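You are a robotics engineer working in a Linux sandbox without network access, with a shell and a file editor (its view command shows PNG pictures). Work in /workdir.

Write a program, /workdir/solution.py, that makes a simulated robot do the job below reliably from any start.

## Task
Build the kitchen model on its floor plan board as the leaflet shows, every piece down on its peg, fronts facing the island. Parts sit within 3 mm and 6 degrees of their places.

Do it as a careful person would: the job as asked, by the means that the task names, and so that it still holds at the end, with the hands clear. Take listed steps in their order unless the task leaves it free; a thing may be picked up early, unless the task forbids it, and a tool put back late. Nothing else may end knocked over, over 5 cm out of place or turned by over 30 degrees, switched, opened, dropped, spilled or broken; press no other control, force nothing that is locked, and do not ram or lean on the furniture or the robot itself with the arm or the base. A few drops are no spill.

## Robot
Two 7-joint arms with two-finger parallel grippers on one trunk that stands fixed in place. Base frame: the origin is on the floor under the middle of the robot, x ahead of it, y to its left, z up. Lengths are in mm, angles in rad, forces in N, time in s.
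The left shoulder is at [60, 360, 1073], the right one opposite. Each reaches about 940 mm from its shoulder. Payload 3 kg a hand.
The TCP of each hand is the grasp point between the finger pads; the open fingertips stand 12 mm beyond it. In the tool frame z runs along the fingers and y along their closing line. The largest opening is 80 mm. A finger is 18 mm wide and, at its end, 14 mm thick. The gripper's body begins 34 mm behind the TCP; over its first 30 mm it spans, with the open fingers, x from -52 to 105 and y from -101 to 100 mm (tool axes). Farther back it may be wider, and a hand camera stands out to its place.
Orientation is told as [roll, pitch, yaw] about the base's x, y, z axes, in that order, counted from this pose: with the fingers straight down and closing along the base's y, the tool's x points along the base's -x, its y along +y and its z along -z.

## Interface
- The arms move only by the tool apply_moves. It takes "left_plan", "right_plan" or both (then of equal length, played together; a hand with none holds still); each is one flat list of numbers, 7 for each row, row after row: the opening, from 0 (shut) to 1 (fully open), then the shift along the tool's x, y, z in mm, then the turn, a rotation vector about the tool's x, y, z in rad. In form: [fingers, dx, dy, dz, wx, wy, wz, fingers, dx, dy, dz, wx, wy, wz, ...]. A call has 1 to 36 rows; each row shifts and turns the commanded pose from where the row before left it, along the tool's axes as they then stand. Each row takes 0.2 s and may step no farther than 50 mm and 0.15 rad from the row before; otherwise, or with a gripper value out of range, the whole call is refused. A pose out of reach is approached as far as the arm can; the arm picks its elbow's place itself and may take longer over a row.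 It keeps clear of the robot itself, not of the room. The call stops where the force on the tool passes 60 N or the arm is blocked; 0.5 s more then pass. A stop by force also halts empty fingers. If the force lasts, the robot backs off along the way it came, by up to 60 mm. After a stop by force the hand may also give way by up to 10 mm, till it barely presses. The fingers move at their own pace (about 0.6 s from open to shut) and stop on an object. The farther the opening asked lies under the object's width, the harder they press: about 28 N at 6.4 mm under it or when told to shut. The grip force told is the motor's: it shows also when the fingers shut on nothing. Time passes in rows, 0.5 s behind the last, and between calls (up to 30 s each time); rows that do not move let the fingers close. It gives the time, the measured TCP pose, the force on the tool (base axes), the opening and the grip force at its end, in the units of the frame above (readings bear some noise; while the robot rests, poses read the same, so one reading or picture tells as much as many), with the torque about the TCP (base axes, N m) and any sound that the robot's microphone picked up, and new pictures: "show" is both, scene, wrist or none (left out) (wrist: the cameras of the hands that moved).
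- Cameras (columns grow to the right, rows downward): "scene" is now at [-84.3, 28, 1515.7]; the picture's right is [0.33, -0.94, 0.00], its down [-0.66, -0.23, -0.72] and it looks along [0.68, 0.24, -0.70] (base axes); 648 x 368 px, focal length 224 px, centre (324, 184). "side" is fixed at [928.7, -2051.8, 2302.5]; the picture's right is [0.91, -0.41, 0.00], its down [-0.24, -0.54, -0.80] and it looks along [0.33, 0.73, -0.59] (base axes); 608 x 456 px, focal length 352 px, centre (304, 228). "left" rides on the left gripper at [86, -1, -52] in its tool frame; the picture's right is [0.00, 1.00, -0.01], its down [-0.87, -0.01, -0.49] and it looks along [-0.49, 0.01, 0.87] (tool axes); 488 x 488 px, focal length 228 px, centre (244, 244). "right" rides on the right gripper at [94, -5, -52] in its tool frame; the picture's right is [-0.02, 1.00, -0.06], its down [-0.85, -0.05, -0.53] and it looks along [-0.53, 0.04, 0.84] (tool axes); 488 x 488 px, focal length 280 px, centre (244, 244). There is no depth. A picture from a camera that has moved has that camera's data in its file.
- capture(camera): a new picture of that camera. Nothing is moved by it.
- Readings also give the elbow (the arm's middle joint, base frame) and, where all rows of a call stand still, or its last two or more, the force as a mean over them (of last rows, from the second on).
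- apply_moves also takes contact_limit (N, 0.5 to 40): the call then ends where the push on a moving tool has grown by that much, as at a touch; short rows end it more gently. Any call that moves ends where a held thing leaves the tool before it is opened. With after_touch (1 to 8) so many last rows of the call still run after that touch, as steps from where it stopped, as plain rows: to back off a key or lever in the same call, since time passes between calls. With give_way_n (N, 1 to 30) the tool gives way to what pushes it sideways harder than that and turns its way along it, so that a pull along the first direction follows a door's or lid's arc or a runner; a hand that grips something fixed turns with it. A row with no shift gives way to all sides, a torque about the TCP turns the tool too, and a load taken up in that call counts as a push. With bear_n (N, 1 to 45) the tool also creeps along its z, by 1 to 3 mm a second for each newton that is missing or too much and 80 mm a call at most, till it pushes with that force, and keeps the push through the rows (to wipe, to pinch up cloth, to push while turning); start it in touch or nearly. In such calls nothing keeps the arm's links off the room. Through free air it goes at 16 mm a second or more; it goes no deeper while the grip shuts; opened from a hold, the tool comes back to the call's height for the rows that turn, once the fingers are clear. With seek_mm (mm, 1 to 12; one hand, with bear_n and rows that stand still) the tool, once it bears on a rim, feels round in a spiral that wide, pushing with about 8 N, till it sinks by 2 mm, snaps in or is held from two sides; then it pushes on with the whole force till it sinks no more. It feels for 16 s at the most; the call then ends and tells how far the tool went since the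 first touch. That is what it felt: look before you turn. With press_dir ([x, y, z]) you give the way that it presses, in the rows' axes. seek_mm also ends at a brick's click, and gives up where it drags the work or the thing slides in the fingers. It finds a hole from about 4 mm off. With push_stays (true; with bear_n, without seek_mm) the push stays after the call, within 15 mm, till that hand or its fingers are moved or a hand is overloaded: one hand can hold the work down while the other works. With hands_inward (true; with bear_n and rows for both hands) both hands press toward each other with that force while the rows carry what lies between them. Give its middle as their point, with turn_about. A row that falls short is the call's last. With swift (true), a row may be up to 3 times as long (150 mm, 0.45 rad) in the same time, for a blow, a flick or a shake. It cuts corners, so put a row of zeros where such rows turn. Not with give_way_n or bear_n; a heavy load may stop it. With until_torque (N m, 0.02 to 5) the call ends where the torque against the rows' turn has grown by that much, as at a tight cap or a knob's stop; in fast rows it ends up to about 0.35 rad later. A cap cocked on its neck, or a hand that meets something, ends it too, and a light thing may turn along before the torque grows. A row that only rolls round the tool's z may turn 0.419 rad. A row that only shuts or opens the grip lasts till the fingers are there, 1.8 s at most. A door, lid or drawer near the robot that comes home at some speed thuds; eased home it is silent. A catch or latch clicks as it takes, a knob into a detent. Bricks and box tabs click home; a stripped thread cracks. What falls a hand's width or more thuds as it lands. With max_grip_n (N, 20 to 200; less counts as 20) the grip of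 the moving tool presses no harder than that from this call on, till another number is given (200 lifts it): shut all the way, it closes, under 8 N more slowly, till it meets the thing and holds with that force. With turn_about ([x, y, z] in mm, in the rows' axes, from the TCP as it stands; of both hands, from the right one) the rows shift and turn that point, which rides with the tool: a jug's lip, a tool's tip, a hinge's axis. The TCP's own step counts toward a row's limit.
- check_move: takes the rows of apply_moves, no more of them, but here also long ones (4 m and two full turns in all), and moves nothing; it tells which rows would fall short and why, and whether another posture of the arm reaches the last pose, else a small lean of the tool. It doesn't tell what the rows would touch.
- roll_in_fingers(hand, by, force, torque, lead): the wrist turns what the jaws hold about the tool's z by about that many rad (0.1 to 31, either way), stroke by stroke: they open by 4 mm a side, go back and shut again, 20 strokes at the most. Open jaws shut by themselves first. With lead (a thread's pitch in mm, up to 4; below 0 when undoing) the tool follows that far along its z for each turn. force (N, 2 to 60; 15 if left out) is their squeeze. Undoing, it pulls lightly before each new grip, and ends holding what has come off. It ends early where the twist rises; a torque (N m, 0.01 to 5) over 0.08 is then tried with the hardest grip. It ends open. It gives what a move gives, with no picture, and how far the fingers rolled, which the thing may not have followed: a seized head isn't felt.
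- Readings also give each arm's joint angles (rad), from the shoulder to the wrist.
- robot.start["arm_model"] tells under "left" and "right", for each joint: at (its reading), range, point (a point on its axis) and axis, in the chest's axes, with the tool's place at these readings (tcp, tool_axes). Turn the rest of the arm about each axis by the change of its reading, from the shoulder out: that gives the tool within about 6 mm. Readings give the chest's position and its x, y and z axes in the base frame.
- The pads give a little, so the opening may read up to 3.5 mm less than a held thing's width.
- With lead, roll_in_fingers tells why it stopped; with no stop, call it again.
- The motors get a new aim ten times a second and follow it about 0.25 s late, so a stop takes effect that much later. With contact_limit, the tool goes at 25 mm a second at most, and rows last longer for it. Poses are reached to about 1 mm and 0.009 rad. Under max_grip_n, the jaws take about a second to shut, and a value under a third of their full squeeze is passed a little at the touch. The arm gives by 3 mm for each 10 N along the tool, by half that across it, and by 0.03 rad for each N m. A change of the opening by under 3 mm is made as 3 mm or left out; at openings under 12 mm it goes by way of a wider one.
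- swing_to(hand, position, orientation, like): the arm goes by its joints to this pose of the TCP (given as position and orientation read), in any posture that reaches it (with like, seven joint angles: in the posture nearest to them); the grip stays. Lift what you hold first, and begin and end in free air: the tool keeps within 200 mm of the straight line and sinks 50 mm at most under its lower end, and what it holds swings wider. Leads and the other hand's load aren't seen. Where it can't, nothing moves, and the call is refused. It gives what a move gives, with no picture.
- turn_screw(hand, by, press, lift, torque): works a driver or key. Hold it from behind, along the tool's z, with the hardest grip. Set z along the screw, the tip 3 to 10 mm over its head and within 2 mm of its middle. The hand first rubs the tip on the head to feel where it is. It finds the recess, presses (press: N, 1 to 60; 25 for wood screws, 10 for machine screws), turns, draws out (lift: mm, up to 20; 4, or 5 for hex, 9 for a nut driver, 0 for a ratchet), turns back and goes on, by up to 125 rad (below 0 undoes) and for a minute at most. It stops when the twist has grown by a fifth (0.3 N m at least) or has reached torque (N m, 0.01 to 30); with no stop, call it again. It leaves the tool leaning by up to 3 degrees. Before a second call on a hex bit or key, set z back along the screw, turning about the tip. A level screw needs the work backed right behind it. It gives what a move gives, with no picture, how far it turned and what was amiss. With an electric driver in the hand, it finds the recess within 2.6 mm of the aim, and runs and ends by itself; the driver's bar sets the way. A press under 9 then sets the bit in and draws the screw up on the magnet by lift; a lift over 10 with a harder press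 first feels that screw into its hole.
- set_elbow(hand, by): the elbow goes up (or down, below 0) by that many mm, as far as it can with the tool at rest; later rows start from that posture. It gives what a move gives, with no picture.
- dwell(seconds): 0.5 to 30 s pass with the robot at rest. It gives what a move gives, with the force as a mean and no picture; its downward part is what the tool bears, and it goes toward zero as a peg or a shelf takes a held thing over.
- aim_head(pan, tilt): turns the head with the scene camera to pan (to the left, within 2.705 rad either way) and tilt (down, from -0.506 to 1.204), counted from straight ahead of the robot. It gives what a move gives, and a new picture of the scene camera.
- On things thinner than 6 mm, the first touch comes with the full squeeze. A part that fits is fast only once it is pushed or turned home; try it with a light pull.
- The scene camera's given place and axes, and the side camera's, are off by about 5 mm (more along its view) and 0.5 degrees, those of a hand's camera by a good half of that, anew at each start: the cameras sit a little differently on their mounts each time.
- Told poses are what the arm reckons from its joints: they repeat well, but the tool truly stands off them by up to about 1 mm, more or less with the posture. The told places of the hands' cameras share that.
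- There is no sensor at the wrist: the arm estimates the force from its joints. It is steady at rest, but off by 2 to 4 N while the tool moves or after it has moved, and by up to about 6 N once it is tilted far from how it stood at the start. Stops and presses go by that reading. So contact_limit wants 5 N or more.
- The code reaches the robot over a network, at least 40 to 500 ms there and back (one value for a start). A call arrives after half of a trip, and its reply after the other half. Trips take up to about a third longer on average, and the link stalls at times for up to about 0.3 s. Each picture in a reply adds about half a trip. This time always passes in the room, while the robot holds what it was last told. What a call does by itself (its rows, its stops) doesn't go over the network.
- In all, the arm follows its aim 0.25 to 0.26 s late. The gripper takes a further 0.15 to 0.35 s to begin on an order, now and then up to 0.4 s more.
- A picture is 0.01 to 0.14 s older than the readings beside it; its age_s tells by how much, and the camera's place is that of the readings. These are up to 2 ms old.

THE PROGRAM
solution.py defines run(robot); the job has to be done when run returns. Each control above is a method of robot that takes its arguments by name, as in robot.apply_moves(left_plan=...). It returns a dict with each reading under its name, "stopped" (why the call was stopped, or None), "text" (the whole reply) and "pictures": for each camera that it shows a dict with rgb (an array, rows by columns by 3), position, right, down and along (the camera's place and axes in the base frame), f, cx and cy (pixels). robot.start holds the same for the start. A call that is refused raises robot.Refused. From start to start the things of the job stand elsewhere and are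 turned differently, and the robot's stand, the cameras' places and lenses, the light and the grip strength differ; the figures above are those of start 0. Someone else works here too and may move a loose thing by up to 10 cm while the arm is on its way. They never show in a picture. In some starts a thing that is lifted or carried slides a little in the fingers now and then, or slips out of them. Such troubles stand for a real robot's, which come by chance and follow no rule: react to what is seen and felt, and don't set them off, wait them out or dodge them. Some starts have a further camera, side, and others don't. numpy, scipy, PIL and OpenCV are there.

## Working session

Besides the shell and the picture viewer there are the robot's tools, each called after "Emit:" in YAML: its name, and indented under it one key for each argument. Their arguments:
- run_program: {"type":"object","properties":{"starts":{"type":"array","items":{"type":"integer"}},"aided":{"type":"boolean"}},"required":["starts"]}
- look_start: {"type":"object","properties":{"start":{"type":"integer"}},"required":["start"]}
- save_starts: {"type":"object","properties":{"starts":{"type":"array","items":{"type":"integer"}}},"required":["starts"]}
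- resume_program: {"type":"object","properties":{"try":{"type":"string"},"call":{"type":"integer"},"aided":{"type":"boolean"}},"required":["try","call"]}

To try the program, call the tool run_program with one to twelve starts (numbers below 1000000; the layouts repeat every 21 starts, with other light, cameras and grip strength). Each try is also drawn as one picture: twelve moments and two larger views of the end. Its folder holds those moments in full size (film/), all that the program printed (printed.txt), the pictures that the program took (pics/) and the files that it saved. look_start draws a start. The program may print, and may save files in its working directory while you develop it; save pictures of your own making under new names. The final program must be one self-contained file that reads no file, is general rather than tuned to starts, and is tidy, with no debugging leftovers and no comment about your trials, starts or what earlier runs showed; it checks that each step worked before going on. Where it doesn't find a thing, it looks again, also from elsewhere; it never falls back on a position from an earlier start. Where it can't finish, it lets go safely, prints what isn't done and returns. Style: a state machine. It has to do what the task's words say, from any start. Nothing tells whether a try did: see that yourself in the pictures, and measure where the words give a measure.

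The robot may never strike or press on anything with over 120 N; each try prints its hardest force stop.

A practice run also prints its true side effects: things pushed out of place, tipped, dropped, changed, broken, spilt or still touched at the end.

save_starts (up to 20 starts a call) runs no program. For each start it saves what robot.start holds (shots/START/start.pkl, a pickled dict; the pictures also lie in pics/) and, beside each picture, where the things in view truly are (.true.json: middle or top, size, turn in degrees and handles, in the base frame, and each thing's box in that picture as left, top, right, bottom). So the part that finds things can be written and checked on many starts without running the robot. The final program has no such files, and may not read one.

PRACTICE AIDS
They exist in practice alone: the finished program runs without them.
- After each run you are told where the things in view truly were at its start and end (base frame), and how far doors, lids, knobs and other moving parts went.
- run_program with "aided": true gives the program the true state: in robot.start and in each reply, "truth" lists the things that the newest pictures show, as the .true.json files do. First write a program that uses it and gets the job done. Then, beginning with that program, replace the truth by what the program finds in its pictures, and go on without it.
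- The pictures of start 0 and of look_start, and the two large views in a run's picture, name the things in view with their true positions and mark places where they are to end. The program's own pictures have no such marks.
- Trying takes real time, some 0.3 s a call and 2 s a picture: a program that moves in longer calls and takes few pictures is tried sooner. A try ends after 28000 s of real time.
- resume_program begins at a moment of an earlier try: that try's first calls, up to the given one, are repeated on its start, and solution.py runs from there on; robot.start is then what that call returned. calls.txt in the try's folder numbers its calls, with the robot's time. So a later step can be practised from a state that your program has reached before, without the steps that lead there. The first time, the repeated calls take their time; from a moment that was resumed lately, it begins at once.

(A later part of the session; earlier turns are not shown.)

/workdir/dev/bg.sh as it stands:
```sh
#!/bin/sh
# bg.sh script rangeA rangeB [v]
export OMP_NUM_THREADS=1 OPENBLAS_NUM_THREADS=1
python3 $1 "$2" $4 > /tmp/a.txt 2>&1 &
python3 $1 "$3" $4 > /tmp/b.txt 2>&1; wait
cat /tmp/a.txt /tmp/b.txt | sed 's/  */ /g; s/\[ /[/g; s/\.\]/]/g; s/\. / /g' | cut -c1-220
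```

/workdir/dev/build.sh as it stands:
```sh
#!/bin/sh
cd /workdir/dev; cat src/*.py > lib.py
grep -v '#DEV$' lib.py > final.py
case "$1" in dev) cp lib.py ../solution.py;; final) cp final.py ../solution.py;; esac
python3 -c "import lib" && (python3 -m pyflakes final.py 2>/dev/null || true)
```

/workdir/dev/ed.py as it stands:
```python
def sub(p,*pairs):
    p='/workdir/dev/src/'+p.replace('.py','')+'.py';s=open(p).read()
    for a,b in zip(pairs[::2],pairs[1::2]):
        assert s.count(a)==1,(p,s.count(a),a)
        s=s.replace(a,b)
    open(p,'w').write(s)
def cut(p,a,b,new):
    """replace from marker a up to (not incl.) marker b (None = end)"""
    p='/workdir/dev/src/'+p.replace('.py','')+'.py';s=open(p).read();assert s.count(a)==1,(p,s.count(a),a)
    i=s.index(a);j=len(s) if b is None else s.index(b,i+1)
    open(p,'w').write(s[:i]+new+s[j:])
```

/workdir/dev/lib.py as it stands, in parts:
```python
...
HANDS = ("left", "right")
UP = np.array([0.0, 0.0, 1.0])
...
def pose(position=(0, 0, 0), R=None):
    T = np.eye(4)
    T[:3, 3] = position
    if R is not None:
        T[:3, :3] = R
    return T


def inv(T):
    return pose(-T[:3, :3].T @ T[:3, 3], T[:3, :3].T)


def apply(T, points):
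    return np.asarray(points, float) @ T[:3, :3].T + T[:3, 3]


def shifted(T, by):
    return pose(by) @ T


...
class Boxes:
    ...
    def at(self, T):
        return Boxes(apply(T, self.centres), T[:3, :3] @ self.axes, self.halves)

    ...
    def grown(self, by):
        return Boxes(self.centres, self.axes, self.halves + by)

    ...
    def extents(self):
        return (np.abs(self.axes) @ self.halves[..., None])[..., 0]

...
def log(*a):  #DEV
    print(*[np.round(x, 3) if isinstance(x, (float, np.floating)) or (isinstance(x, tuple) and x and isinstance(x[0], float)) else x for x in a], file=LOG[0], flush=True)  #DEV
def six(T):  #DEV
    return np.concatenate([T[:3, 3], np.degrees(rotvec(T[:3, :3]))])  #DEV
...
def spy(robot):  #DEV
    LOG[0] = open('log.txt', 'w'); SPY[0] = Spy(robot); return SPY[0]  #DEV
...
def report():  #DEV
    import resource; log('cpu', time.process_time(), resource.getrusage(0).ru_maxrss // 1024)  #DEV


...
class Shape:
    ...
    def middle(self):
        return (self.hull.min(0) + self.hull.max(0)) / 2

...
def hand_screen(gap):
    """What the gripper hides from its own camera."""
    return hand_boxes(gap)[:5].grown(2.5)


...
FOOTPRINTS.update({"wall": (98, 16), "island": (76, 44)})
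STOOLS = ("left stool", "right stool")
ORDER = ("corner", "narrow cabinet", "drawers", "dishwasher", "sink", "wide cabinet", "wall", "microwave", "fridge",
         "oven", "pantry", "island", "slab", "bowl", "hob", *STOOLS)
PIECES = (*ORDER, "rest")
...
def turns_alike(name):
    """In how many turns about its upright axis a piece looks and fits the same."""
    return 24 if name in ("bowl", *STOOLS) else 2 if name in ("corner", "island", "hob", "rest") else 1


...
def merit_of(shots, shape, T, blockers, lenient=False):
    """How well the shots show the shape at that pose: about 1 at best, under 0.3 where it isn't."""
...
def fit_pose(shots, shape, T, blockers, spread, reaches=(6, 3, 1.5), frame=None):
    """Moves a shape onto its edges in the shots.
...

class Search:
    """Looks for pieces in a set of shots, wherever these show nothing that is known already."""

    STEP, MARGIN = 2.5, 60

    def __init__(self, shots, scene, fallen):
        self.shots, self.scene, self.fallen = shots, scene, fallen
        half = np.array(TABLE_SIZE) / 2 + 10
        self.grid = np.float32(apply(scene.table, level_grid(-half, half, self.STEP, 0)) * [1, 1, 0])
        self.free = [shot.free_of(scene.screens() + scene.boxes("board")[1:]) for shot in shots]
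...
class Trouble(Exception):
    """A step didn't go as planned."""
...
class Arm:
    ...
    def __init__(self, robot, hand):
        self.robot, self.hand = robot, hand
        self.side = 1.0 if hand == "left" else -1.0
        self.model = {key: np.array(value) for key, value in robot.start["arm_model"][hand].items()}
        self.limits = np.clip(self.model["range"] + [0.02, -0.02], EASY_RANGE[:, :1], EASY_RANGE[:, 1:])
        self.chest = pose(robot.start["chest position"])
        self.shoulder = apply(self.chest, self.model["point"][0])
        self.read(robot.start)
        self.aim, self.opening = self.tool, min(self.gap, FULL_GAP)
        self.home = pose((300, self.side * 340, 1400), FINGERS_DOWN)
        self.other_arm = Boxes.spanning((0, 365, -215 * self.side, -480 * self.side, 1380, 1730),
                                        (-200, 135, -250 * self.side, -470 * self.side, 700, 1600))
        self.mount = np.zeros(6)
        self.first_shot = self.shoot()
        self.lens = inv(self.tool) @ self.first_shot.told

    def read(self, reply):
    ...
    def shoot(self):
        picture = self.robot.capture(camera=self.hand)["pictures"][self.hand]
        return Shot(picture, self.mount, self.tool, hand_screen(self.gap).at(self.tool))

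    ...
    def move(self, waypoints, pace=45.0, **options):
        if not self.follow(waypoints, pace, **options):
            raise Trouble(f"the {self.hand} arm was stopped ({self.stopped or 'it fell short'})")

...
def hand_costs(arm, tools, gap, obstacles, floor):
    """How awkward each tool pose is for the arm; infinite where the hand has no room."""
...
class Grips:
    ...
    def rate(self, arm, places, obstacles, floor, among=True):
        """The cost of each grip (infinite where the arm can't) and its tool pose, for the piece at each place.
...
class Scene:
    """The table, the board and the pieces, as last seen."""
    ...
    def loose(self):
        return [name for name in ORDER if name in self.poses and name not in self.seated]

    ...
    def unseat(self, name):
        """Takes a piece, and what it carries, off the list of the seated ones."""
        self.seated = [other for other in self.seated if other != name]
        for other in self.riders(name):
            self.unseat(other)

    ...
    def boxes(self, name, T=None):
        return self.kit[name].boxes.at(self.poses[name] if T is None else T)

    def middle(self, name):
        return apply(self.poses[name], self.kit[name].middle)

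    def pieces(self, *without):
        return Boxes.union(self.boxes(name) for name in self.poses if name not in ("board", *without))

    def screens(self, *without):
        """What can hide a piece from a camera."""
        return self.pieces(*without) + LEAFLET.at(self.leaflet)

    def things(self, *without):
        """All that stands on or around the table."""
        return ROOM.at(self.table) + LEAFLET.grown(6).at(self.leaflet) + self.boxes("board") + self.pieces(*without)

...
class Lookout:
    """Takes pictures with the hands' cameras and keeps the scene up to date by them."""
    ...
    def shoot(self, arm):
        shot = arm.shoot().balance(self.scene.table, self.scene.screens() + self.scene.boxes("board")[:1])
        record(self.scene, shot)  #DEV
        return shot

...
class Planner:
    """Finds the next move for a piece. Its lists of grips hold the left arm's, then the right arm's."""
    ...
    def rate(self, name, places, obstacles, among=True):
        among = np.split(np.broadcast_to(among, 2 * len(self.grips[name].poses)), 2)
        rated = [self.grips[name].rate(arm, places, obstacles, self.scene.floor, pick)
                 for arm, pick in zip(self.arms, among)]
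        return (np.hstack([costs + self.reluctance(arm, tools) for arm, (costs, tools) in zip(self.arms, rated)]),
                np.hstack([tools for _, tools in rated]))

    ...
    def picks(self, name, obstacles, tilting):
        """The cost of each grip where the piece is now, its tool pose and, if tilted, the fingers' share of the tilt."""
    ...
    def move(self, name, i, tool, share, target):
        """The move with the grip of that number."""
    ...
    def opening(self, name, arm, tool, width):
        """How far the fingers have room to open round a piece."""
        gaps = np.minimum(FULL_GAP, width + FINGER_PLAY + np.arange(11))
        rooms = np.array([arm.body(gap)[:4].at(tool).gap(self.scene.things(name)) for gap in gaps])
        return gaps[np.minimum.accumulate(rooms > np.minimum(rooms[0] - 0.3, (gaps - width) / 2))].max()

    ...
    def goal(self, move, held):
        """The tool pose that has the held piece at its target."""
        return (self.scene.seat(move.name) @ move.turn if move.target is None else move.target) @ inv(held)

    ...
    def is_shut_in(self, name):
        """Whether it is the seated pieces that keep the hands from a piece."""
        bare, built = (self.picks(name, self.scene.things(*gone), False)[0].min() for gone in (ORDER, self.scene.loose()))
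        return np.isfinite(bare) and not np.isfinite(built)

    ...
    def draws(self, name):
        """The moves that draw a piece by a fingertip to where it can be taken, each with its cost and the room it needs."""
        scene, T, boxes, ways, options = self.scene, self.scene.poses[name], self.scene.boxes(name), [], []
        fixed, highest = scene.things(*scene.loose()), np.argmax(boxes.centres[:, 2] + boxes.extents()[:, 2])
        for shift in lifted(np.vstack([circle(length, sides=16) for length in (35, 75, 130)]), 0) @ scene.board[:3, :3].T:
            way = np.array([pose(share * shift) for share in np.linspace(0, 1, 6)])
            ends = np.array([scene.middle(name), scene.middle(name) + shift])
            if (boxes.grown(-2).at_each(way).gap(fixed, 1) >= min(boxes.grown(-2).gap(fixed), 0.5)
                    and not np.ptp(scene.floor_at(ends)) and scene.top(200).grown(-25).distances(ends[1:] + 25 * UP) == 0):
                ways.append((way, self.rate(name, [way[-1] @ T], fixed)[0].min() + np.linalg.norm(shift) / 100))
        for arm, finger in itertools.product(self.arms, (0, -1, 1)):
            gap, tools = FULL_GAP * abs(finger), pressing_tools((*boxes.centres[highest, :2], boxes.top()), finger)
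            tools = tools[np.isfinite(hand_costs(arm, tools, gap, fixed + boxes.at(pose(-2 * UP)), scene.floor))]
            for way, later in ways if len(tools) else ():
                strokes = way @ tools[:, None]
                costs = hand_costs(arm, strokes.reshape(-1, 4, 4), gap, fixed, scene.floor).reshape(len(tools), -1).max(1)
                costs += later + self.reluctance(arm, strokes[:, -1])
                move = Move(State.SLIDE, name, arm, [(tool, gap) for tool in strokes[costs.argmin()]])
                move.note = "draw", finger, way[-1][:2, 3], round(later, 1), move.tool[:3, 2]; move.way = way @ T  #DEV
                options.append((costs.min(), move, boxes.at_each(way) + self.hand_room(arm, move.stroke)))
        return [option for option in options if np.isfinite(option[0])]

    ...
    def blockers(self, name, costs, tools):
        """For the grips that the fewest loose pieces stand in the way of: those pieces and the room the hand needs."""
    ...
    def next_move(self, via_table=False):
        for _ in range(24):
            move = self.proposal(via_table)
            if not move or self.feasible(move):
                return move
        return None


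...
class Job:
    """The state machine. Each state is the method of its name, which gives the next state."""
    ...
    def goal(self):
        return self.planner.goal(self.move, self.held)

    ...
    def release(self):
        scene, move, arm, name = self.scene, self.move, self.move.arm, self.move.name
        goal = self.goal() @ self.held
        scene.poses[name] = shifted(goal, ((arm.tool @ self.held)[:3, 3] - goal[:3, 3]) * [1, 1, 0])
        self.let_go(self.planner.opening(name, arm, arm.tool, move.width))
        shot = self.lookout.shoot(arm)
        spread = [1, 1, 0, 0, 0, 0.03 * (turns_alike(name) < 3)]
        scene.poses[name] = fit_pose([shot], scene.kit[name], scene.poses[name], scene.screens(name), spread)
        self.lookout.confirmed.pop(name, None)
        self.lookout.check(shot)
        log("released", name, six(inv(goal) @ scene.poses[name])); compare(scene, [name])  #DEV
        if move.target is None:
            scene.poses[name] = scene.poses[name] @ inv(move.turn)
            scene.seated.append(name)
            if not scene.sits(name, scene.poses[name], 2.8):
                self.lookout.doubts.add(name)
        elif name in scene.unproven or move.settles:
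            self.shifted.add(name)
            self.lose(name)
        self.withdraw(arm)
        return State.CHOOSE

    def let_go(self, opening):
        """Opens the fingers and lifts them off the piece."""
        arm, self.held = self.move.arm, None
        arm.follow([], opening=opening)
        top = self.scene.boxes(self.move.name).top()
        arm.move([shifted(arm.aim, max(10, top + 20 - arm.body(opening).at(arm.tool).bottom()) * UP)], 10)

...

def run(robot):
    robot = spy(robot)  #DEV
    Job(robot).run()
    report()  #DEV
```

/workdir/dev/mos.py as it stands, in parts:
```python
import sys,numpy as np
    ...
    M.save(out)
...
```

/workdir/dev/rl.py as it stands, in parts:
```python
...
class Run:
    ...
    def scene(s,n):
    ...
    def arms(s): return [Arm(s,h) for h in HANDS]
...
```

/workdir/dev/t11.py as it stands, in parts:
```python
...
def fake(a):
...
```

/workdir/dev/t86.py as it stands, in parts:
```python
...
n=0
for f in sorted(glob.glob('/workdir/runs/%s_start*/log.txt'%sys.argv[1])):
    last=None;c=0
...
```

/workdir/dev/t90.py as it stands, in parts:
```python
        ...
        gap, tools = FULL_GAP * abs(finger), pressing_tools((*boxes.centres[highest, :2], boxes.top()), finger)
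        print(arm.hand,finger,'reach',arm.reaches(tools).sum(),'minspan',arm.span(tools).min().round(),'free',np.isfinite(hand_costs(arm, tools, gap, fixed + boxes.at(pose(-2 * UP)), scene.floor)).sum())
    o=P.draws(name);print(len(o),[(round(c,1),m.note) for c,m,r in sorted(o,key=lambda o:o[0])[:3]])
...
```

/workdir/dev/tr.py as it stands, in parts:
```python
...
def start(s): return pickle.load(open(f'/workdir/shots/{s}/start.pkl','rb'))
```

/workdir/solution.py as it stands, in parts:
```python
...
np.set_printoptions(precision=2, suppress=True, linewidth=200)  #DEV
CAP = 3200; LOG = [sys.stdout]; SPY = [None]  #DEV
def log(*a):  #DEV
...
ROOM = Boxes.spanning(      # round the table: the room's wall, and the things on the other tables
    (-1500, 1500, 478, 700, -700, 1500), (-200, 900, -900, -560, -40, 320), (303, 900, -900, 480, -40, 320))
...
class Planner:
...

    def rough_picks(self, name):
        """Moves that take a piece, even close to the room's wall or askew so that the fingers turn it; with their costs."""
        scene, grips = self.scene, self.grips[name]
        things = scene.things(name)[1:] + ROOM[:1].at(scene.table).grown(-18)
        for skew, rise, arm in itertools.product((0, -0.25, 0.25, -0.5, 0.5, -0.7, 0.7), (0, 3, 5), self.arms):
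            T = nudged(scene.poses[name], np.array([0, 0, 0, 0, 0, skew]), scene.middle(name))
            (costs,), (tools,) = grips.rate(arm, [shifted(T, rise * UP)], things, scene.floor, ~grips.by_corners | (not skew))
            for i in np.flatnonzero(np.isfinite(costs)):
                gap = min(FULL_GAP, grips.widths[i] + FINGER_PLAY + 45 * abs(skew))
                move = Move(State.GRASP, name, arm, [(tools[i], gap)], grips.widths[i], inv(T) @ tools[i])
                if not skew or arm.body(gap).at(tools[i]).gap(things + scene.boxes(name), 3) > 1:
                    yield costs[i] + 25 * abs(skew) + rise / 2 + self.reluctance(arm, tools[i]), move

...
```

```bash
cd /workdir/dev; python3 - <<'E'
from ed import *
sub('70_job','''        goal = self.goal() @ self.held
        scene.poses[name] = shifted(goal, ((arm.tool @ self.held)[:3, 3] - goal[:3, 3]) * [1, 1, 0])
        self.let_go(self.planner.opening(name, arm, arm.tool, move.width))
        shot = self.lookout.shoot(arm)
''','''        held, goal = self.held, self.goal() @ self.held
        scene.poses[name] = shifted(goal, ((arm.tool @ held)[:3, 3] - goal[:3, 3]) * [1, 1, 0])
        self.let_go(self.planner.opening(name, arm, arm.tool, move.width))
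        shot = self.lookout.shoot(arm)
        if clings(shot, scene.kit[name], held, arm.gap - move.width, scene.screens(name)):
            self.held = held
            arm.move([], opening=0, rest=5)
            raise Trouble(f"the {name} clings to a finger")
''')
sub('35_hunt','''class Search:
''','''def clings(shot, shape, held, play, blockers):
    """Whether the shot shows a piece on one of the fingers, which have opened by that much."""
    fits = [fit_pose([shot], shape, shot.tool @ shifted(held, (0, side * play / 2, 0)), blockers, [1, 0.5, 1, 0, 0, 0],
                     frame=shot.tool) for side in (-1, 1)]
    clings.last = max(merit_of([shot], shape, fit, blockers) for fit in fits)  #DEV
    if clings.last > 0.2: log("clings?", clings.last)  #DEV
    return max(merit_of([shot], shape, fit, blockers) for fit in fits) > 0.45


class Search:
''')
E
sh build.sh; cat > t92.py <<'E'
"""cling merit at all saved releases"""
from rl import *
import re,collections
LOG[0]=open('/dev/null','w');out=collections.defaultdict(list)
for d in sorted(sum((glob.glob(f'/workdir/runs/{r}_start*') for r in sys.argv[1].split(',')),[])):
    R=Run(d.split('/')[-1]);L=open(d+'/log.txt').read().split('\n');pics=[];w=None
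    for l in L:
        if l.startswith('  pic '): pics.append(int(l.split()[1]))
        if l.startswith('closed'): w=float(l.split()[2])
        if l.startswith('released'):
            name=l[9:l.index(' [')];a,b=pics[-2:]
            if b not in R.f: continue
            S0,S=R.scene(a),R.scene(b);held=inv(R.m[a]['tool'])@S0.poses[name];sh=R.shot(b)
            bl=sh.blockers.at(inv(sh.tool));gap=2*(abs(bl.centres[0,1])-abs(hand_screen(0).centres[0,1]))
            clings(sh,S.kit[name],held,gap-w,S.screens(name));out[name].append((round(float(clings.last),2),d[-3:],b))
for k,v in out.items(): print(k,len(v),sorted(v)[::-1][:3])
E
ls ../runs | sed 's/_start.*//' | uniq -c | tail -20; sh bg.sh t92.py 038,025 037,024
```

```text
      7 019
      9 020
      1 021
      6 022
      1 023
      9 024
      9 025
      9 026
      1 027
      1 028
      1 029
      1 030
      1 031
      6 032
      1 033
      1 034
      3 035
      1 036
      9 037
      9 038
microwave 27 [(0.16, 't84', 367), (0.05, 't85', 553), (0.05, '130', 534)]
corner 20 [(0.11, 't84', 193), (0.08, 't85', 192), (0.07, 't87', 170)]
narrow cabinet 25 [(0.11, 't88', 388), (0.11, 't82', 206), (0.08, 't84', 214)]
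drawers 27 [(0.21, '134', 354), (0.18, '136', 322), (0.13, '133', 250)]
dishwasher 21 [(0.1, 't83', 262), (0.08, '130', 360), (0.06, 't85', 290)]
sink 27 [(0.12, '136', 413), (0.09, '129', 301), (0.07, 't87', 306)]
wide cabinet 20 [(0.19, 't82', 387), (0.15, '131', 307), (0.13, '130', 490)]
wall 27 [(0.17, 't88', 587), (0.17, '136', 486), (0.13, '134', 610)]
fridge 26 [(0.09, 't83', 676), (0.09, '133', 450), (0.08, 't86', 483)]
oven 30 [(0.08, 't89', 697), (0.08, '132', 464), (0.07, 't88', 659)]
pantry 28 [(0.07, 't83', 722), (0.05, 't89', 739), (0.05, '130', 601)]
island 20 [(0.24, '136', 632), (0.15, 't82', 559), (0.12, 't88', 707)]
slab 24 [(0.07, '137', 603), (0.06, 't89', 783), (0.06, 't82', 586)]
bowl 18 [(0.71, '131', 702), (0.0, 't89', 807), (0.0, 't88', 768)]
hob 20 [(0.3, 't81', 580), (0.3, '137', 648), (0.3, '129', 641)]
left stool 20 [(0.01, 't81', 675), (0.0, 't89', 882), (0.0, 't88', 818)]
right stool 27 [(0.01, 't83', 909), (0.0, 't89', 913), (0.0, 't88', 848)]
corner 21 [(0.09, 't78', 213), (0.06, 't72', 222), (0.06, '127', 182)]
narrow cabinet 26 [(0.48, 't75', 256), (0.38, '120', 255), (0.32, 't78', 297)]
bowl 25 [(0.01, 't77', 1142), (0.0, 't80', 571), (0.0, 't79', 576)]
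drawers 29 [(0.17, 't80', 256), (0.16, '128', 320), (0.11, 't76', 339)]
sink 28 [(0.17, '123', 354), (0.16, 't73', 316), (0.11, '126', 310)]
slab 23 [(0.11, '123', 1350), (0.09, '124', 753), (0.08, 't78', 796)]
wide cabinet 24 [(0.13, '124', 388), (0.12, 't78', 550), (0.12, 't77', 333)]
dishwasher 22 [(0.12, 't76', 361), (0.06, 't79', 296), (0.05, '128', 343)]
wall 30 [(0.17, 't73', 362), (0.15, '123', 413), (0.14, '126', 966)]
microwave 27 [(0.2, 't76', 606), (0.13, '120', 682), (0.06, '121', 454)]
fridge 26 [(0.15, '126', 650), (0.1, '120', 705), (0.09, '128', 558)]
oven 27 [(0.09, 't75', 549), (0.08, 't79', 482), (0.07, '123', 1253)]
pantry 27 [(0.07, '125', 583), (0.07, '123', 1303), (0.06, 't73', 480)]
island 19 [(0.2, 't73', 505), (0.17, '124', 728), (0.16, '128', 659)]
hob 21 [(0.31, '127', 769), (0.29, 't72', 1209), (0.27, '126', 1320)]
left stool 22 [(0.0, 't80', 625), (0.0, 't79', 624), (0.0, 't78', 997)]
right stool 18 [(0.0, 't80', 646), (0.0, 't79', 647), (0.0, 't78', 1018)]
```

```bash
cd /workdir/dev; python3 - <<'E'
from ed import *
sub('70_job','if clings(shot, scene.kit[name], held','if name in ROUND and clings(shot, scene.kit[name], held')
sub('35_hunt','for fit in fits) > 0.45\n\n\nclass Search','for fit in fits) > 0.25\n\n\nclass Search','if clings.last > 0.2','if clings.last > 0.1')
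sub('15_model','STOOLS = ("left stool", "right stool")\n','STOOLS = ("left stool", "right stool")\nROUND = ("bowl", *STOOLS)\n','24 if name in ("bowl", *STOOLS) else','24 if name in ROUND else')
E
sh build.sh; grep -n '"bowl", \*STOOLS' src/*; cat > mkres.py <<'E'
"""mkres.py RUN n 'python code using job, S' : builds a solution.py that resumes with the scene of picture n"""
from rl import *
import base64
R=Run(sys.argv[1]);n=int(sys.argv[2]);m=R.m[n]
mounts={h:[R.m[k]['mount'] for k in R.m if R.m[k]['cam']==h][-1] for h in HANDS}
st=dict(scene=m['scene'],tool=m['tool'],mounts=mounts,model=R.start['arm_model'],chest=R.start['chest position'])
tail='''

def run(robot):
    import base64
    st=pickle.loads(base64.b64decode(%r))
    robot.start['arm_model']=st['model'];robot.start['chest position']=st['chest']
    robot=spy(robot);job=Job(robot);m=st['scene']
    for a in job.arms: a.mount[:]=st['mounts'][a.hand]
    S=Scene(m['table'],m['poses']['board'],m['scale']);S.table=m['table'];S.leaflet=m['leaflet'];S.poses=dict(m['poses']);S.seated=list(m['seated'])
    job.scene=S;job.lookout=Lookout(S,job.arms);job.planner=Planner(S,job.arms)
%s
    job.overview=lambda:first
    job.run();report()
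'''%(base64.b64encode(pickle.dumps(st)),'\n'.join('    '+l for l in sys.argv[3].split('\n')))
open('../solution.py','w').write(open('lib.py').read()+tail)
E
python3 mkres.py 038_start131 694 "arm=job.arms[0];arm.opening=0;job.held=inv(st['tool'])@S.poses['bowl'];first=State.RELEASE
job.move=Move(State.GRASP,'bowl',arm,[(arm.tool,35.7)],18.754,inv(job.held),None,pose(R=rot_z(yaw_of(inv(S.seat('bowl'))@S.poses['bowl']))))"; tail -15 ../solution.py | cut -c1-200
```

```text
src/15_model.py:26:ROUND = ("bowl", *STOOLS)
    report()  #DEV


def run(robot):
    import base64
    st=pickle.loads(base64.b64decode(b'gASVYBcAAAAAAAB9lCiMBXNjZW5llH2UKIwFdGFibGWUjBZudW1weS5fY29yZS5tdWx0aWFycmF5lIwMX3JlY29uc3RydWN0lJOUjAVudW1weZSMB25kYXJyYXmUk5RLAIWUQwFilIeUUpQoSwFLBEsEhpRoB4wFZ
    robot.start['arm_model']=st['model'];robot.start['chest position']=st['chest']
    robot=spy(robot);job=Job(robot);m=st['scene']
    for a in job.arms: a.mount[:]=st['mounts'][a.hand]
    S=Scene(m['table'],m['poses']['board'],m['scale']);S.table=m['table'];S.leaflet=m['leaflet'];S.poses=dict(m['poses']);S.seated=list(m['seated'])
    job.scene=S;job.lookout=Lookout(S,job.arms);job.planner=Planner(S,job.arms)
    arm=job.arms[0];arm.opening=0;job.held=inv(st['tool'])@S.poses['bowl'];first=State.RELEASE
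    job.move=Move(State.GRASP,'bowl',arm,[(arm.tool,35.7)],18.754,inv(job.held),None,pose(R=rot_z(yaw_of(inv(S.seat('bowl'))@S.poses['bowl']))))
    job.overview=lambda:first
    job.run();report()
```

Emit:
resume_program:
  try: "038_start131"
  call: 699
  aided: true

```text
start 131: the program ran to its end; ended at 1700 s after 217 calls; force stops 0; side effects: none; picture: runs/039_start131/film.png
truly, at the start (base frame, mm): floor plan board middle [770.0, 227.0, 747.0], turned -89.0 degrees; corner block middle [553.0, 522.0, 756.0], turned 133.0 degrees; narrow cabinet block middle [569.0, -35.0, 756.0], turned 151.0 degrees; drawer block middle [615.0, 145.0, 756.0], turned -85.0 degrees; dishwasher block middle [702.0, 482.0, 756.0], turned -157.0 degrees; sink block middle [559.0, 59.0, 756.0], turned -111.0 degrees; wide cabinet block middle [736.0, -41.0, 756.0], turned -173.0 degrees; microwave block middle [947.0, 397.0, 788.0], turned -175.0 degrees; fridge block middle [566.0, 300.0, 788.0], turned -46.0 degrees; oven block middle [693.0, 589.0, 788.0], turned 168.0 degrees; pantry block middle [621.0, 490.0, 788.0], turned 44.0 degrees; cupboard wall block middle [846.0, 545.0, 747.0], turned -110.0 degrees; island block middle [623.0, -242.0, 754.0], turned 137.0 degrees; model island slab middle [830.0, 1.0, 740.0], turned 82.0 degrees; hob block middle [751.0, -104.0, 737.0], turned 143.0 degrees; model bowl piece middle [771.0, 10.0, 740.0], turned 100.0 degrees
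truly, at the end (base frame, mm): floor plan board middle [771.0, 227.0, 747.0], turned -89.0 degrees; corner block middle [839.0, 338.0, 768.0], turned -89.0 degrees; narrow cabinet block middle [840.0, 301.0, 768.0], turned -89.0 degrees; drawer block middle [841.0, 266.0, 768.0], turned -89.0 degrees; dishwasher block middle [807.0, 339.0, 768.0], turned 1.0 degrees; sink block middle [769.0, 338.0, 768.0], turned 1.0 degrees; wide cabinet block middle [717.0, 337.0, 768.0], turned 1.0 degrees; microwave block middle [841.0, 237.0, 801.0], turned -89.0 degrees; fridge block middle [842.0, 193.0, 801.0], turned -89.0 degrees; oven block middle [843.0, 147.0, 801.0], turned -88.0 degrees; pantry block middle [844.0, 114.0, 801.0], turned -89.0 degrees; cupboard wall block middle [858.0, 305.0, 801.0], turned -89.0 degrees; island block middle [754.0, 213.0, 767.0], turned -89.0 degrees; model island slab middle [750.0, 213.0, 790.0], turned -89.0 degrees; hob block middle [764.0, 213.0, 798.0], turned -89.0 degrees; model bowl piece middle [737.0, 212.0, 801.0], turned 160.0 degrees
release: the bowl clings to a finger
The model is built.
```

```bash
cd /workdir/dev; grep -v "refit\|review\|ERR\|pic " ../runs/039_start131/log.txt | cut -c1-170 | head -70
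```

```text
== OVERVIEW t=1311.0
== RELEASE t=1311.0
  TRUE moved bowl [737.0, 213.0, 801.0] -> [735.0, 205.0, 835.0] 161.0 -> 162.0 tilt 1
clings? 0.697
TROUBLE RELEASE the bowl clings to a finger
== RECOVER t=1319.8
== CARRY t=1321.3
  TRUE moved bowl [735.0, 205.0, 835.0] -> [609.0, 103.0, 764.0] 162.0 -> 100.0 tilt 0
held 0.735 [ 0.01 -0.01  0.18  0.    0.02 -0.  ] 0.741 [-0.2  -0.    0.33  0.    0.    0.  ] 0.389
== SET_DOWN t=1325.7
press [ 0.49 -0.37 -0.5  -0.11  0.17  0.11] [-0.2 -0.7 -0.2] stopped in row 6 (left hand): the force on the tool changed by as much as was asked; the commanded pose now l
== RELEASE t=1330.3
  TRUE moved bowl [609.0, 103.0, 764.0] -> [610.0, 103.0, 740.0] 100.0 -> 100.0 tilt 0
released bowl [-0.39  0.07  0.    0.    0.    0.  ]
== CHOOSE t=1336.2
== SEARCH t=1336.2
look 500 8 0.773
[] []
[] []
[] []
[] []
[] []
[] []
[] []
[] []
[] []
found [] unsure [] missing []
== CHOOSE t=1370.0
route bowl 0.63 3.434
move bowl left tool [609.18 103.26 748.55] [-0.07  0.25 -0.97] 18.754 34.754 grip [-0.   -0.91 15.96] to [736.06 212.01 794.58] True 0.0
== REACH t=1370.0
sight bowl [-0.4  -1.29  0.    0.    0.    0.  ] tool [  35.58    0.37 -128.42   -0.2     0.3     0.11]
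== GRASP t=1379.2
sight bowl [0.27 0.81 0.   0.   0.   0.  ] tool [-0.96  0.01  0.52 -0.26  0.18  0.11]
closed 17.2 18.754 [ 0.7 -1.   0.3]
== CARRY t=1392.9
  TRUE moved bowl [610.0, 103.0, 740.0] -> [737.0, 211.0, 830.0] 100.0 -> 161.0 tilt 0
held 0.605 [-0.03 -0.09 -0.1   0.   -0.    0.  ] 0.62 [ 0.16  0.   -0.21  0.    0.    0.  ] 0.263
base board [ 0.08 -0.18  0.    0.    0.    0.24] [ 1. 78.]
base slab [-0.36 -0.17  0.    0.    0.    0.31] [ 0.71 97.  ]
  TRUE moved bowl [737.0, 211.0, 830.0] -> [737.0, 211.0, 814.0] 161.0 -> 161.0 tilt 0
held 0.658 [ 0.21 -0.2   0.24  0.01  0.03  0.  ] 0.663 [0.28 0.   0.22 0.   0.   0.  ] 0.359
base board [-0.1  -0.24  0.    0.    0.    0.21] [ 0.99 78.  ]
base slab [ 0.29 -0.09  0.   -0.   -0.   -0.14] [ 0.69 96.  ]
== SEAT t=1400.1
press [-0.39  0.57  0.3  -0.29  0.11  0.21] [ 1.5 -1.3  0.1] stopped in row 8 (left hand): the force on the tool changed by as much as was asked; the commanded pose now l
tried bowl [ 0.66 -0.01  0.18] -0.394
== RELEASE t=1408.3
  TRUE moved bowl [737.0, 211.0, 814.0] -> [737.0, 212.0, 801.0] 161.0 -> 161.0 tilt 0
released bowl [0.22 0.04 0.   0.   0.   0.  ]
== CHOOSE t=1414.3
route hob 0.305 9.546
move hob right tool [ 750.83 -103.6   745.59] [ 0.  0. -1.] 52.095 69.095 grip [ 0.  0. 13.] to [670.68  15.25 732.59] False 0.0
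== REACH t=1414.3
sight hob [-1.    0.3   0.    0.    0.    0.11] tool [  -1.19    1.82 -135.01    0.23    0.      0.37]
== GRASP t=1428.1
sight hob [ 0.08 -0.35  0.    0.    0.   -0.28] tool [-0.13  0.34 -0.41  0.23 -0.   -0.42]
closed 51.5 52.095 [ 2.8  1.  -1.7]
== CARRY t=1441.9
  TRUE moved hob [751.0, -104.0, 737.0] -> [670.0, 16.0, 762.0] 143.0 -> 179.0 tilt 0
held 0.69 [ 0.23 -0.28  0.46 -0.04  0.16  0.04] 0.724 [ 1.61  0.   -0.38  0.    0.9   0.  ] 1.904
== SET_DOWN t=1444.9
press [-1.62 -0.82  0.2   0.23  0.    0.27] [0.8 1.3 1.1] stopped in row 7 (right hand): the force on the tool changed by as much as was asked; the commanded pose now lie
== RELEASE t=1450.0
  TRUE moved hob [670.0, 16.0, 762.0] -> [670.0, 17.0, 737.0] 179.0 -> 179.0 tilt 0
released hob [ 0.11 -0.71  0.    0.    0.   -0.81]
== CHOOSE t=1455.8
route hob 0.31 4.189
move hob left tool [670.57  15.96 745.59] [-0. -0. -1.] 52.095 69.095 grip [-0. -0. 13.] to [763.71 212.85 794.58] True 0.0
== REACH t=1455.8
```

```bash
cd /workdir/dev; for s in 135 131; do grep -n "TROUBLE\|  pic \|^found" ../runs/038_start$s/log.txt | grep -B2 "TROUBLE" | cut -c1-150 | head -20; echo; done; cat t81.py | head -20
```

```text
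813:  pic 689 left
818:  pic 693 left
823:TROUBLE GRASP the bowl isn't at the fingers
--
835:  pic 721 left
853:found ['bowl'] unsure [] missing []
1205:TROUBLE CHOOSE no hand can get the bowl to its peg
--
1218:  pic 1099 right
1234:found [] unsure [] missing []
1236:TROUBLE CHOOSE no hand can get the bowl to its peg
--
1247:  pic 1133 right
1263:found [] unsure [] missing []
1265:TROUBLE CHOOSE no hand can get the bowl to its peg
--
1275:  pic 1158 right
1291:found [] unsure [] missing []
1293:TROUBLE CHOOSE no hand can get the bowl to its peg
--

1104:  pic 959 right
1117:found [] unsure [] missing ['bowl']
1119:TROUBLE CHOOSE the bowl isn't to be seen
--
1222:  pic 1189 left
1237:found ['bowl'] unsure [] missing []
1240:TROUBLE CHOOSE no hand can get the bowl to its peg
--
1251:  pic 1214 left
1279:found [] unsure [] missing []
1284:TROUBLE CHOOSE no hand can get the bowl to its peg
--
1296:  pic 1247 right
1324:found [] unsure [] missing []
1326:TROUBLE CHOOSE no hand can get the bowl to its peg
--
1340:  pic 1279 right
1368:found [] unsure [] missing []
1370:TROUBLE CHOOSE no hand can get the bowl to its peg
--

from rl import *
import t11
R=Run('038_start135');n=[n for n in R.ns(700) if 'bowl' in R.m[n]['scene']['poses']][0];print(n)
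S=R.scene(n);arms=R.arms()
for x in arms: t11.fake(x)
P=Planner(S,arms)
print('table frame',apply(inv(S.table),S.middle('bowl')),'leaflet frame',apply(inv(S.leaflet),S.middle('bowl')),six(inv(S.table)@S.leaflet))
for k in S.poses: print(k,S.middle(k).round(),k in S.seated)
print(np.isfinite(P.picks('bowl',S.things('bowl'),False)[0]).sum(),np.isfinite(P.picks('bowl',S.things('bowl'),True)[0]).sum())
show(R,R.ns(n,n+40)[:6],'bowl',200,500,3,False)
m=P.next_move();print(m and m.action)
```

```bash
cd /workdir/dev; python3 mkres.py 038_start135 1099 "first=State.CHOOSE"
```

```text
(no output)
```

Emit:
resume_program:
  try: "038_start135"
  call: 721
  aided: true

```text
start 135: the program ran to its end; ended at 1302 s after 175 calls; force stops 0; side effects: none; picture: runs/040_start135/film.png
truly, at the start (base frame, mm): floor plan board middle [508.0, 50.0, 759.0], turned -84.0 degrees; corner block middle [340.0, 115.0, 768.0], turned 18.0 degrees; narrow cabinet block middle [358.0, 388.0, 768.0], turned 16.0 degrees; drawer block middle [325.0, -159.0, 768.0], turned 105.0 degrees; dishwasher block middle [561.0, -147.0, 768.0], turned 114.0 degrees; sink block middle [500.0, -153.0, 768.0], turned 20.0 degrees; wide cabinet block middle [571.0, -257.0, 768.0], turned 55.0 degrees; microwave block middle [331.0, 189.0, 802.0], turned 10.0 degrees; fridge block middle [651.0, 439.0, 802.0], turned 20.0 degrees; oven block middle [342.0, 467.0, 802.0], turned -170.0 degrees; pantry block middle [451.0, 403.0, 802.0], turned 168.0 degrees; cupboard wall block middle [513.0, 306.0, 802.0], turned -12.0 degrees; island block middle [353.0, -281.0, 767.0], turned -63.0 degrees; model island slab middle [448.0, -248.0, 752.0], turned -2.0 degrees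; hob block middle [554.0, -372.0, 748.0], turned -145.0 degrees; model bowl piece middle [662.0, 50.0, 752.0], turned -156.0 degrees
truly, at the end (base frame, mm): floor plan board middle [508.0, 50.0, 759.0], turned -84.0 degrees; corner block middle [569.0, 172.0, 781.0], turned -84.0 degrees; narrow cabinet block middle [573.0, 133.0, 781.0], turned -84.0 degrees; drawer block middle [577.0, 97.0, 781.0], turned -84.0 degrees; dishwasher block middle [536.0, 170.0, 781.0], turned 6.0 degrees; sink block middle [496.0, 165.0, 781.0], turned 6.0 degrees; wide cabinet block middle [443.0, 160.0, 781.0], turned 6.0 degrees; microwave block middle [580.0, 66.0, 815.0], turned -84.0 degrees; fridge block middle [585.0, 21.0, 815.0], turned -84.0 degrees; oven block middle [590.0, -27.0, 815.0], turned -84.0 degrees; pantry block middle [593.0, -60.0, 815.0], turned -84.0 degrees; cupboard wall block middle [591.0, 138.0, 815.0], turned -84.0 degrees; island block middle [492.0, 35.0, 780.0], turned 96.0 degrees; model island slab middle [488.0, 34.0, 804.0], turned -84.0 degrees; hob block middle [504.0, 36.0, 812.0], turned 96.0 degrees; model bowl piece middle [475.0, 33.0, 815.0], turned 157.0 degrees
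The model is built.
```

```bash
cd /workdir/dev; grep -v "refit\|review\|ERR\|pic \|^\[\]" ../runs/040_start135/log.txt | cut -c1-190 | head -42; python3 mkres.py 038_start131 1214 "first=State.CHOOSE;global CAP;CAP=6000"; sed -i 's/^    first=State.CHOOSE;global CAP;CAP=6000/    first=State.CHOOSE/; s/^CAP = 3200/CAP = 6000/' ../solution.py
```

```text
REMARK taken
REMARK taken
== OVERVIEW t=1060.5
== CHOOSE t=1060.5
tipping 1.562 ('draw', 1, array([-46.94, -58.49]), np.float64(0.8), array([ 0.,  0., -1.])) ()
== REACH t=1060.5
swing left [ 1.53  0.15 -0.6   2.22 -0.32  0.5   1.84] [ 1.49  0.1  -0.56  2.22 -0.36  0.51  1.87] [0.77 0.01] t: 1069.2
swing left [ 1.19  0.14 -0.25  2.22 -0.4   0.52  1.89] [ 1.22  0.1  -0.29  2.21 -0.41  0.52  1.9 ] [0.43 0.01] t: 1070.5
swing left [ 0.84  0.14  0.09  2.21 -0.47  0.54  1.94] [ 0.84  0.09  0.09  2.21 -0.47  0.53  1.94] [0.5 0. ] t: 1071.8
swing left [ 0.5   0.14  0.44  2.21 -0.55  0.55  1.99] [ 0.58  0.1   0.36  2.21 -0.51  0.55  1.97] [0.57 0.01] t: 1073.0
swing left [ 0.16  0.13  0.79  2.2  -0.62  0.57  2.05] [ 0.18  0.13  0.77  2.2  -0.6   0.57  2.03] [0.52 0.01] t: 1074.5
swing left [ 0.1  -0.64  0.63  2.76  0.45  0.75  0.69] [ 0.1  -0.6   0.64  2.76  0.43  0.72  0.7 ] [0.36 0.01] t: 1077.8
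swing left [-0.15 -0.74  0.89  2.74  0.7   0.82  0.5 ] [-0.16 -0.75  0.9   2.74  0.72  0.83  0.5 ] [0.32 0.01] t: 1078.9
swing right [ 0.34 -0.76 -0.1   1.85 -0.09  2.05  0.23] [ 0.35 -0.75 -0.11  1.85 -0.09  2.05  0.23] [0.54 0.  ] t: 1084.2
swing right [ 0.05 -0.74  0.02  1.85  0.01  2.04  0.06] [ 0.05 -0.74  0.02  1.85  0.01  2.04  0.07] [0.14 0.  ] t: 1085.5
sight bowl [-0.29  1.04  0.    0.    0.    0.  ] tool [  -0.77   -1.19 -124.59   -0.23    0.11    0.01]
== SLIDE t=1090.7
sight bowl [-0.35 -0.45  0.    0.    0.    0.  ] tool [-0.31  1.03 -3.49 -0.23  0.11  0.01]
stroke touch True [0.57 0.11 0.09] [-1.1 -0.6  0.9]
stroke wiped [-0.81  1.26  0.11 -0.29 -0.34  0.07] [-0.3  0.6  6.9] want [ 596.76 -214.74  751.96] 1.784
  TRUE moved bowl [644.0, -155.0, 752.0] -> [598.0, -213.0, 752.0] 169.0 -> 169.0 tilt 0
== SEARCH t=1108.5
true up 3.657 0.001
look 500 7 0.751
  lump [ 596.71 -214.34  758.91] 0.488
  lump [ 596.24 -199.35  746.91] 0.021
['bowl'] [[0.66]]
  certain? bowl [ 596.75 -213.44  743.91    0.      0.     16.68] 0.652 0.0 0.0
found ['bowl'] unsure [] missing []
== CHOOSE t=1129.3
route bowl 0.03 1.095
move bowl right tool [ 596.75 -213.44  759.3 ] [-0. -0. -1.] 19.447 36.447 grip [ 0.    0.   15.38] to [475.18  33.32 808.2 ] True 0.0
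== REACH t=1129.3
sight bowl [0.45 0.33 0.   0.   0.   0.  ] tool [   0.98   -0.11 -137.2    -0.06   -0.11   -0.  ]
== GRASP t=1140.7
sight bowl [-1.35 -0.08  0.    0.    0.    0.  ] tool [-1.15  0.18 -0.   -0.06 -0.11 -0.  ]
closed 18.1 19.447 [-1.1 -0.8  0.5]
== CARRY t=1152.4
  TRUE moved bowl [596.0, -213.0, 752.0] -> [476.0, 34.0, 844.0] 169.0 -> 157.0 tilt 0
held 0.727 [ 0.12 -0.16 -0.06  0.   -0.01  0.  ] 0.754 [ 0.61 -0.   -0.34  0.    0.    0.  ] 0.699
base board [-0.62 -0.33  0.   -0.   -0.    0.03] [ 0.91 88.  ]
base slab [ 0.94 -0.6   0.   -0.   -0.    0.45] [  0.72 123.  ]
```

Emit:
resume_program:
  try: "038_start131"
  call: 1189
  aided: true

```text
start 131: the program ran to its end; ended at 3019 s after 448 calls; force stops 0; side effects: none; picture: runs/041_start131/film.png
truly, at the start (base frame, mm): floor plan board middle [770.0, 227.0, 747.0], turned -89.0 degrees; corner block middle [553.0, 522.0, 756.0], turned 133.0 degrees; narrow cabinet block middle [569.0, -35.0, 756.0], turned 151.0 degrees; drawer block middle [615.0, 145.0, 756.0], turned -85.0 degrees; dishwasher block middle [702.0, 482.0, 756.0], turned -157.0 degrees; sink block middle [559.0, 59.0, 756.0], turned -111.0 degrees; wide cabinet block middle [736.0, -41.0, 756.0], turned -173.0 degrees; microwave block middle [947.0, 397.0, 788.0], turned -175.0 degrees; fridge block middle [566.0, 300.0, 788.0], turned -46.0 degrees; oven block middle [693.0, 589.0, 788.0], turned 168.0 degrees; pantry block middle [621.0, 490.0, 788.0], turned 44.0 degrees; cupboard wall block middle [846.0, 545.0, 747.0], turned -110.0 degrees; island block middle [623.0, -242.0, 754.0], turned 137.0 degrees; model island slab middle [830.0, 1.0, 740.0], turned 82.0 degrees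; hob block middle [751.0, -104.0, 737.0], turned 143.0 degrees; model bowl piece middle [771.0, 10.0, 740.0], turned 100.0 degrees
truly, at the end (base frame, mm): floor plan board middle [771.0, 226.0, 747.0], turned -89.0 degrees; corner block middle [839.0, 338.0, 768.0], turned -89.0 degrees; narrow cabinet block middle [840.0, 301.0, 768.0], turned -89.0 degrees; drawer block middle [841.0, 266.0, 768.0], turned -89.0 degrees; dishwasher block middle [807.0, 339.0, 768.0], turned 1.0 degrees; sink block middle [769.0, 338.0, 768.0], turned 1.0 degrees; wide cabinet block middle [717.0, 337.0, 768.0], turned 1.0 degrees; microwave block middle [841.0, 237.0, 801.0], turned -89.0 degrees; fridge block middle [842.0, 192.0, 801.0], turned -89.0 degrees; oven block middle [843.0, 146.0, 801.0], turned -88.0 degrees; pantry block middle [844.0, 114.0, 801.0], turned -89.0 degrees; cupboard wall block middle [858.0, 305.0, 801.0], turned -89.0 degrees; island block middle [754.0, 213.0, 767.0], turned -89.0 degrees; model island slab middle [749.0, 213.0, 790.0], turned -89.0 degrees; hob block middle [751.0, -104.0, 737.0], turned 143.0 degrees; model bowl piece middle [790.0, 157.0, 753.0], turned -105.0 degrees
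choose: no hand can get the bowl to its peg
choose: no hand can get the bowl to its peg
choose: no hand can get the bowl to its peg
choose: no hand can get the bowl to its peg
choose: no hand can get the bowl to its peg
choose: no hand can get the bowl to its peg
choose: no hand can get the bowl to its peg
choose: no hand can get the bowl to its peg
choose: no hand can get the bowl to its peg
choose: no hand can get the bowl to its peg
Not on their pegs: bowl, hob, left stool, right stool
```

```bash
cd /workdir/dev; grep -v "refit\|review\|ERR\|pic \|^\[\]" ../runs/041_start131/log.txt | cut -c1-190 | head -40; cat > t93.py <<'E'
from rl import *
import t11
R=Run('038_start131');S=R.scene(1214);arms=R.arms()
for x in arms: t11.fake(x)
P=Planner(S,arms);print(six(S.poses['bowl']),apply(inv(S.board),S.middle('bowl'))/S.scale,S.seated)
print(P.is_shut_in('bowl'),[P.picks('bowl', S.things(*gone), False)[0].min() for gone in (ORDER, S.loose())])
P.shut_in='bowl'
for k in range(12):
    m=P.next_move();print(m and (m.action,m.name))
    if not m or m.name=='bowl': break
    S.unseat(m.name);S.poses[m.name]=m.target
E
python3 t93.py | cut -c1-220
```

```text
REMARK taken
REMARK taken
== OVERVIEW t=2086.6
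== CHOOSE t=2086.6
tipping 11.514 ('draw', 1, array([  1.61, -74.98]), np.float64(5.8), array([ 0.39,  0.68, -0.62])) ()
== REACH t=2086.6
  presence wall 0.462 87 0.495
sight bowl [ 0.65  0.07 -1.07 -0.01  0.36  0.02] tool [ 81.77   1.43 -63.95  -0.71   0.06   0.24]
== SLIDE t=2094.3
  TRUE moved slab [750.0, 213.0, 790.0] -> [749.0, 212.0, 794.0] -88.0 -> -89.0 tilt 6
sight bowl [0. 0. 0. 0. 0. 0.] tool [ 2.58  0.37 -1.58 -0.24  0.23 -0.04]
stroke touch False [ 1.01 -0.67 -2.9 ] [-0.7  1.1  2.1]
stroke wiped [-15.51  -0.14  12.95  -0.13   0.34   0.1 ] [-0.3  1.4  7.8] want [784.41  92.96 754.16] 110.172
  TRUE moved bowl [783.0, 167.0, 753.0] -> [785.0, 165.0, 753.0] -86.0 -> -81.0 tilt 86
== SEARCH t=2115.7
true up 3.748 0.005
swing right [-0.48 -0.82  0.21  1.84  0.18  2.09 -0.24] [-0.44 -0.79  0.21  1.85  0.17  2.06 -0.21] [0.35 0.  ] t: 2160.1
swing right [-0.15 -0.78  0.08  1.85  0.08  2.06 -0.06] [-0.15 -0.75  0.1   1.85  0.07  2.04 -0.05] [0.22 0.  ] t: 2161.7
swing right [ 0.18 -0.75 -0.04  1.85 -0.03  2.03  0.13] [ 0.17 -0.75 -0.04  1.85 -0.03  2.03  0.13] [0.33 0.  ] t: 2163.4
look 500 8 0.739
  lump [785.86 162.79 753.59] 0.527
  lump [783.33 165.27 771.59] 0.108
['bowl'] [[0.53]]
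  certain? bowl [ 777.03  163.06  754.09 -113.37   12.58 -104.  ] 0.667 0.0 0.0
found ['bowl'] unsure [] missing []
== CHOOSE t=2175.5
route slab 3.231 2.996
move slab left tool [764.43 213.97 810.57] [ 0.   -0.1  -0.99] 36.466 48.466 grip [ 0.   15.11 23.94] to [750.19 213.12 783.64] True 0.0
== REACH t=2175.5
swing left [-0.37 -0.79  0.17  1.84  0.15  2.08 -0.18] [-0.36 -0.77  0.18  1.84  0.14  2.06 -0.16] [0.5 0. ] t: 2193.1
swing left [ 0.02 -0.74  0.03  1.85  0.02  2.04  0.05] [ 0.02 -0.74  0.03  1.85  0.02  2.04  0.05] [0.37 0.  ] t: 2194.8
sight slab [ 0.37 -0.21 -0.04 -0.01  0.   -0.12] tool [  0.01  -7.01 -73.    -0.04  -0.02   0.1 ]
== GRASP t=2201.4
sight slab [-0.09 -0.13  0.01 -0.01  0.   -0.06] tool [ 0.02 -0.47 -0.28 -0.04 -0.02  0.04]
closed 36.3 36.466 [ 1.  -1.4 -0.9]
== CARRY t=2212.6
  TRUE moved slab [749.0, 212.0, 794.0] -> [750.0, 213.0, 822.0] -89.0 -> -89.0 tilt 0
held 0.573 [-0.37 -0.17  0.29  0.02  0.06  0.07] 0.579 [-0.45  0.    0.35  0.    0.05 -0.  ] 0.572
base board [ 0.26 -0.24  0.    0.    0.    0.25] [ 0.99 70.  ]
base island [-0.33 -0.32  0.   -0.   -0.   -0.19] [ 0.97 59.  ]
[775.53 165.25 753.83  55.17  82.45  83.78] [57.   10.96 20.71] ['corner', 'narrow cabinet', 'drawers', 'dishwasher', 'sink', 'wide cabinet', 'wall', 'microwave', 'fridge', 'oven', 'pantry', 'island', 'slab']
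False [np.float64(inf), np.float64(inf)]
tipping 11.514 ('draw', 1, array([  1.61, -74.98]), np.float64(5.8), array([ 0.39,  0.68, -0.62])) ()
(<State.SLIDE: 6>, 'bowl')
```

```bash
cd /workdir/dev; python3 - <<'E'
from ed import *
sub('65_plan','''        bare, built = (self.picks(name, self.scene.things(*gone), False)[0].min() for gone in (ORDER, self.scene.loose()))
''','''        scene, T = self.scene, shifted(self.scene.poses[name], 3 * UP)
        bare, built = (self.rate(name, [T], scene.things(*gone))[0].min() for gone in (ORDER, scene.loose()))
''','''        fixed, highest = scene.things(*scene.loose()), np.argmax(boxes.centres[:, 2] + boxes.extents()[:, 2])
''','''        fixed, highest = scene.things(*scene.loose()), np.argmax(boxes.centres[:, 2] + boxes.extents()[:, 2])
        shunned = fixed + scene.pieces(*scene.loose()).grown(3)
''','hand_costs(arm, tools, gap, fixed + boxes.at(pose(-2 * UP)), scene.floor)','hand_costs(arm, tools, gap, shunned + boxes.at(pose(-2 * UP)), scene.floor)',
'strokes.reshape(-1, 4, 4), gap, fixed, scene.floor)','strokes.reshape(-1, 4, 4), gap, shunned, scene.floor)')
E
sh build.sh; time python3 t93.py | cut -c1-220
```

```text
[775.53 165.25 753.83  55.17  82.45  83.78] [57.   10.96 20.71] ['corner', 'narrow cabinet', 'drawers', 'dishwasher', 'sink', 'wide cabinet', 'wall', 'microwave', 'fridge', 'oven', 'pantry', 'island', 'slab']
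False [np.float64(inf), np.float64(inf)]
route slab 2.876 11.001
move slab left tool [764.92 212.97 807.58] [-0. -0. -1.] 36.466 53.466 grip [ 0.   15.11 23.94] to [649.51  -6.25 732.59] False 0.0
(<State.GRASP: 9>, 'slab')
route island 1.336 8.865
move island left tool [753.72 247.73 796.12] [ 0.  0. -1.] 10.94 27.94 grip [-34.12   0.    51.03] to [743.72 483.17 732.59] False 0.0
(<State.GRASP: 9>, 'island')
move bowl left tool [785.42 168.34 762.73] [ 0.3  -0.01 -0.95] 18.754 37.004 salvage 31.759 [594.07 141.53 739.63  75.    -0.    -0.  ] 75.0
(<State.GRASP: 9>, 'bowl')
real	0m5.216s
user	0m5.213s
sys	0m0.209s
```

```bash
cd /workdir/dev; python3 - <<'E'
from ed import *
sub('65_plan','''        scene, T = self.scene, shifted(self.scene.poses[name], 3 * UP)
        bare, built = (self.rate(name, [T], scene.things(*gone))[0].min() for gone in (ORDER, scene.loose()))
        return np.isfinite(bare) and not np.isfinite(built)
''','''        bare, built = (len(list(self.rough_picks(name, *gone))) for gone in (ORDER, self.scene.loose()))
        return built < bare / 4 and np.isinf(self.picks(name, self.scene.things(*self.scene.loose()), False)[0]).all()
''','def rough_picks(self, name):','def rough_picks(self, name, *gone):','things = scene.things(name)[1:] + ROOM','things = scene.things(name, *gone)[1:] + ROOM')
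E
sh build.sh; time python3 t93.py | cut -c1-220 | head -3;  python3 mkres.py 038_start131 1214 "first=State.CHOOSE"; sed -i 's/^CAP = 3200/CAP = 6000/' ../solution.py
```

```text
[775.53 165.25 753.83  55.17  82.45  83.78] [57.   10.96 20.71] ['corner', 'narrow cabinet', 'drawers', 'dishwasher', 'sink', 'wide cabinet', 'wall', 'microwave', 'fridge', 'oven', 'pantry', 'island', 'slab']
True [np.float64(inf), np.float64(inf)]
route slab 2.876 11.001
real	0m5.470s
user	0m5.530s
sys	0m0.148s
```

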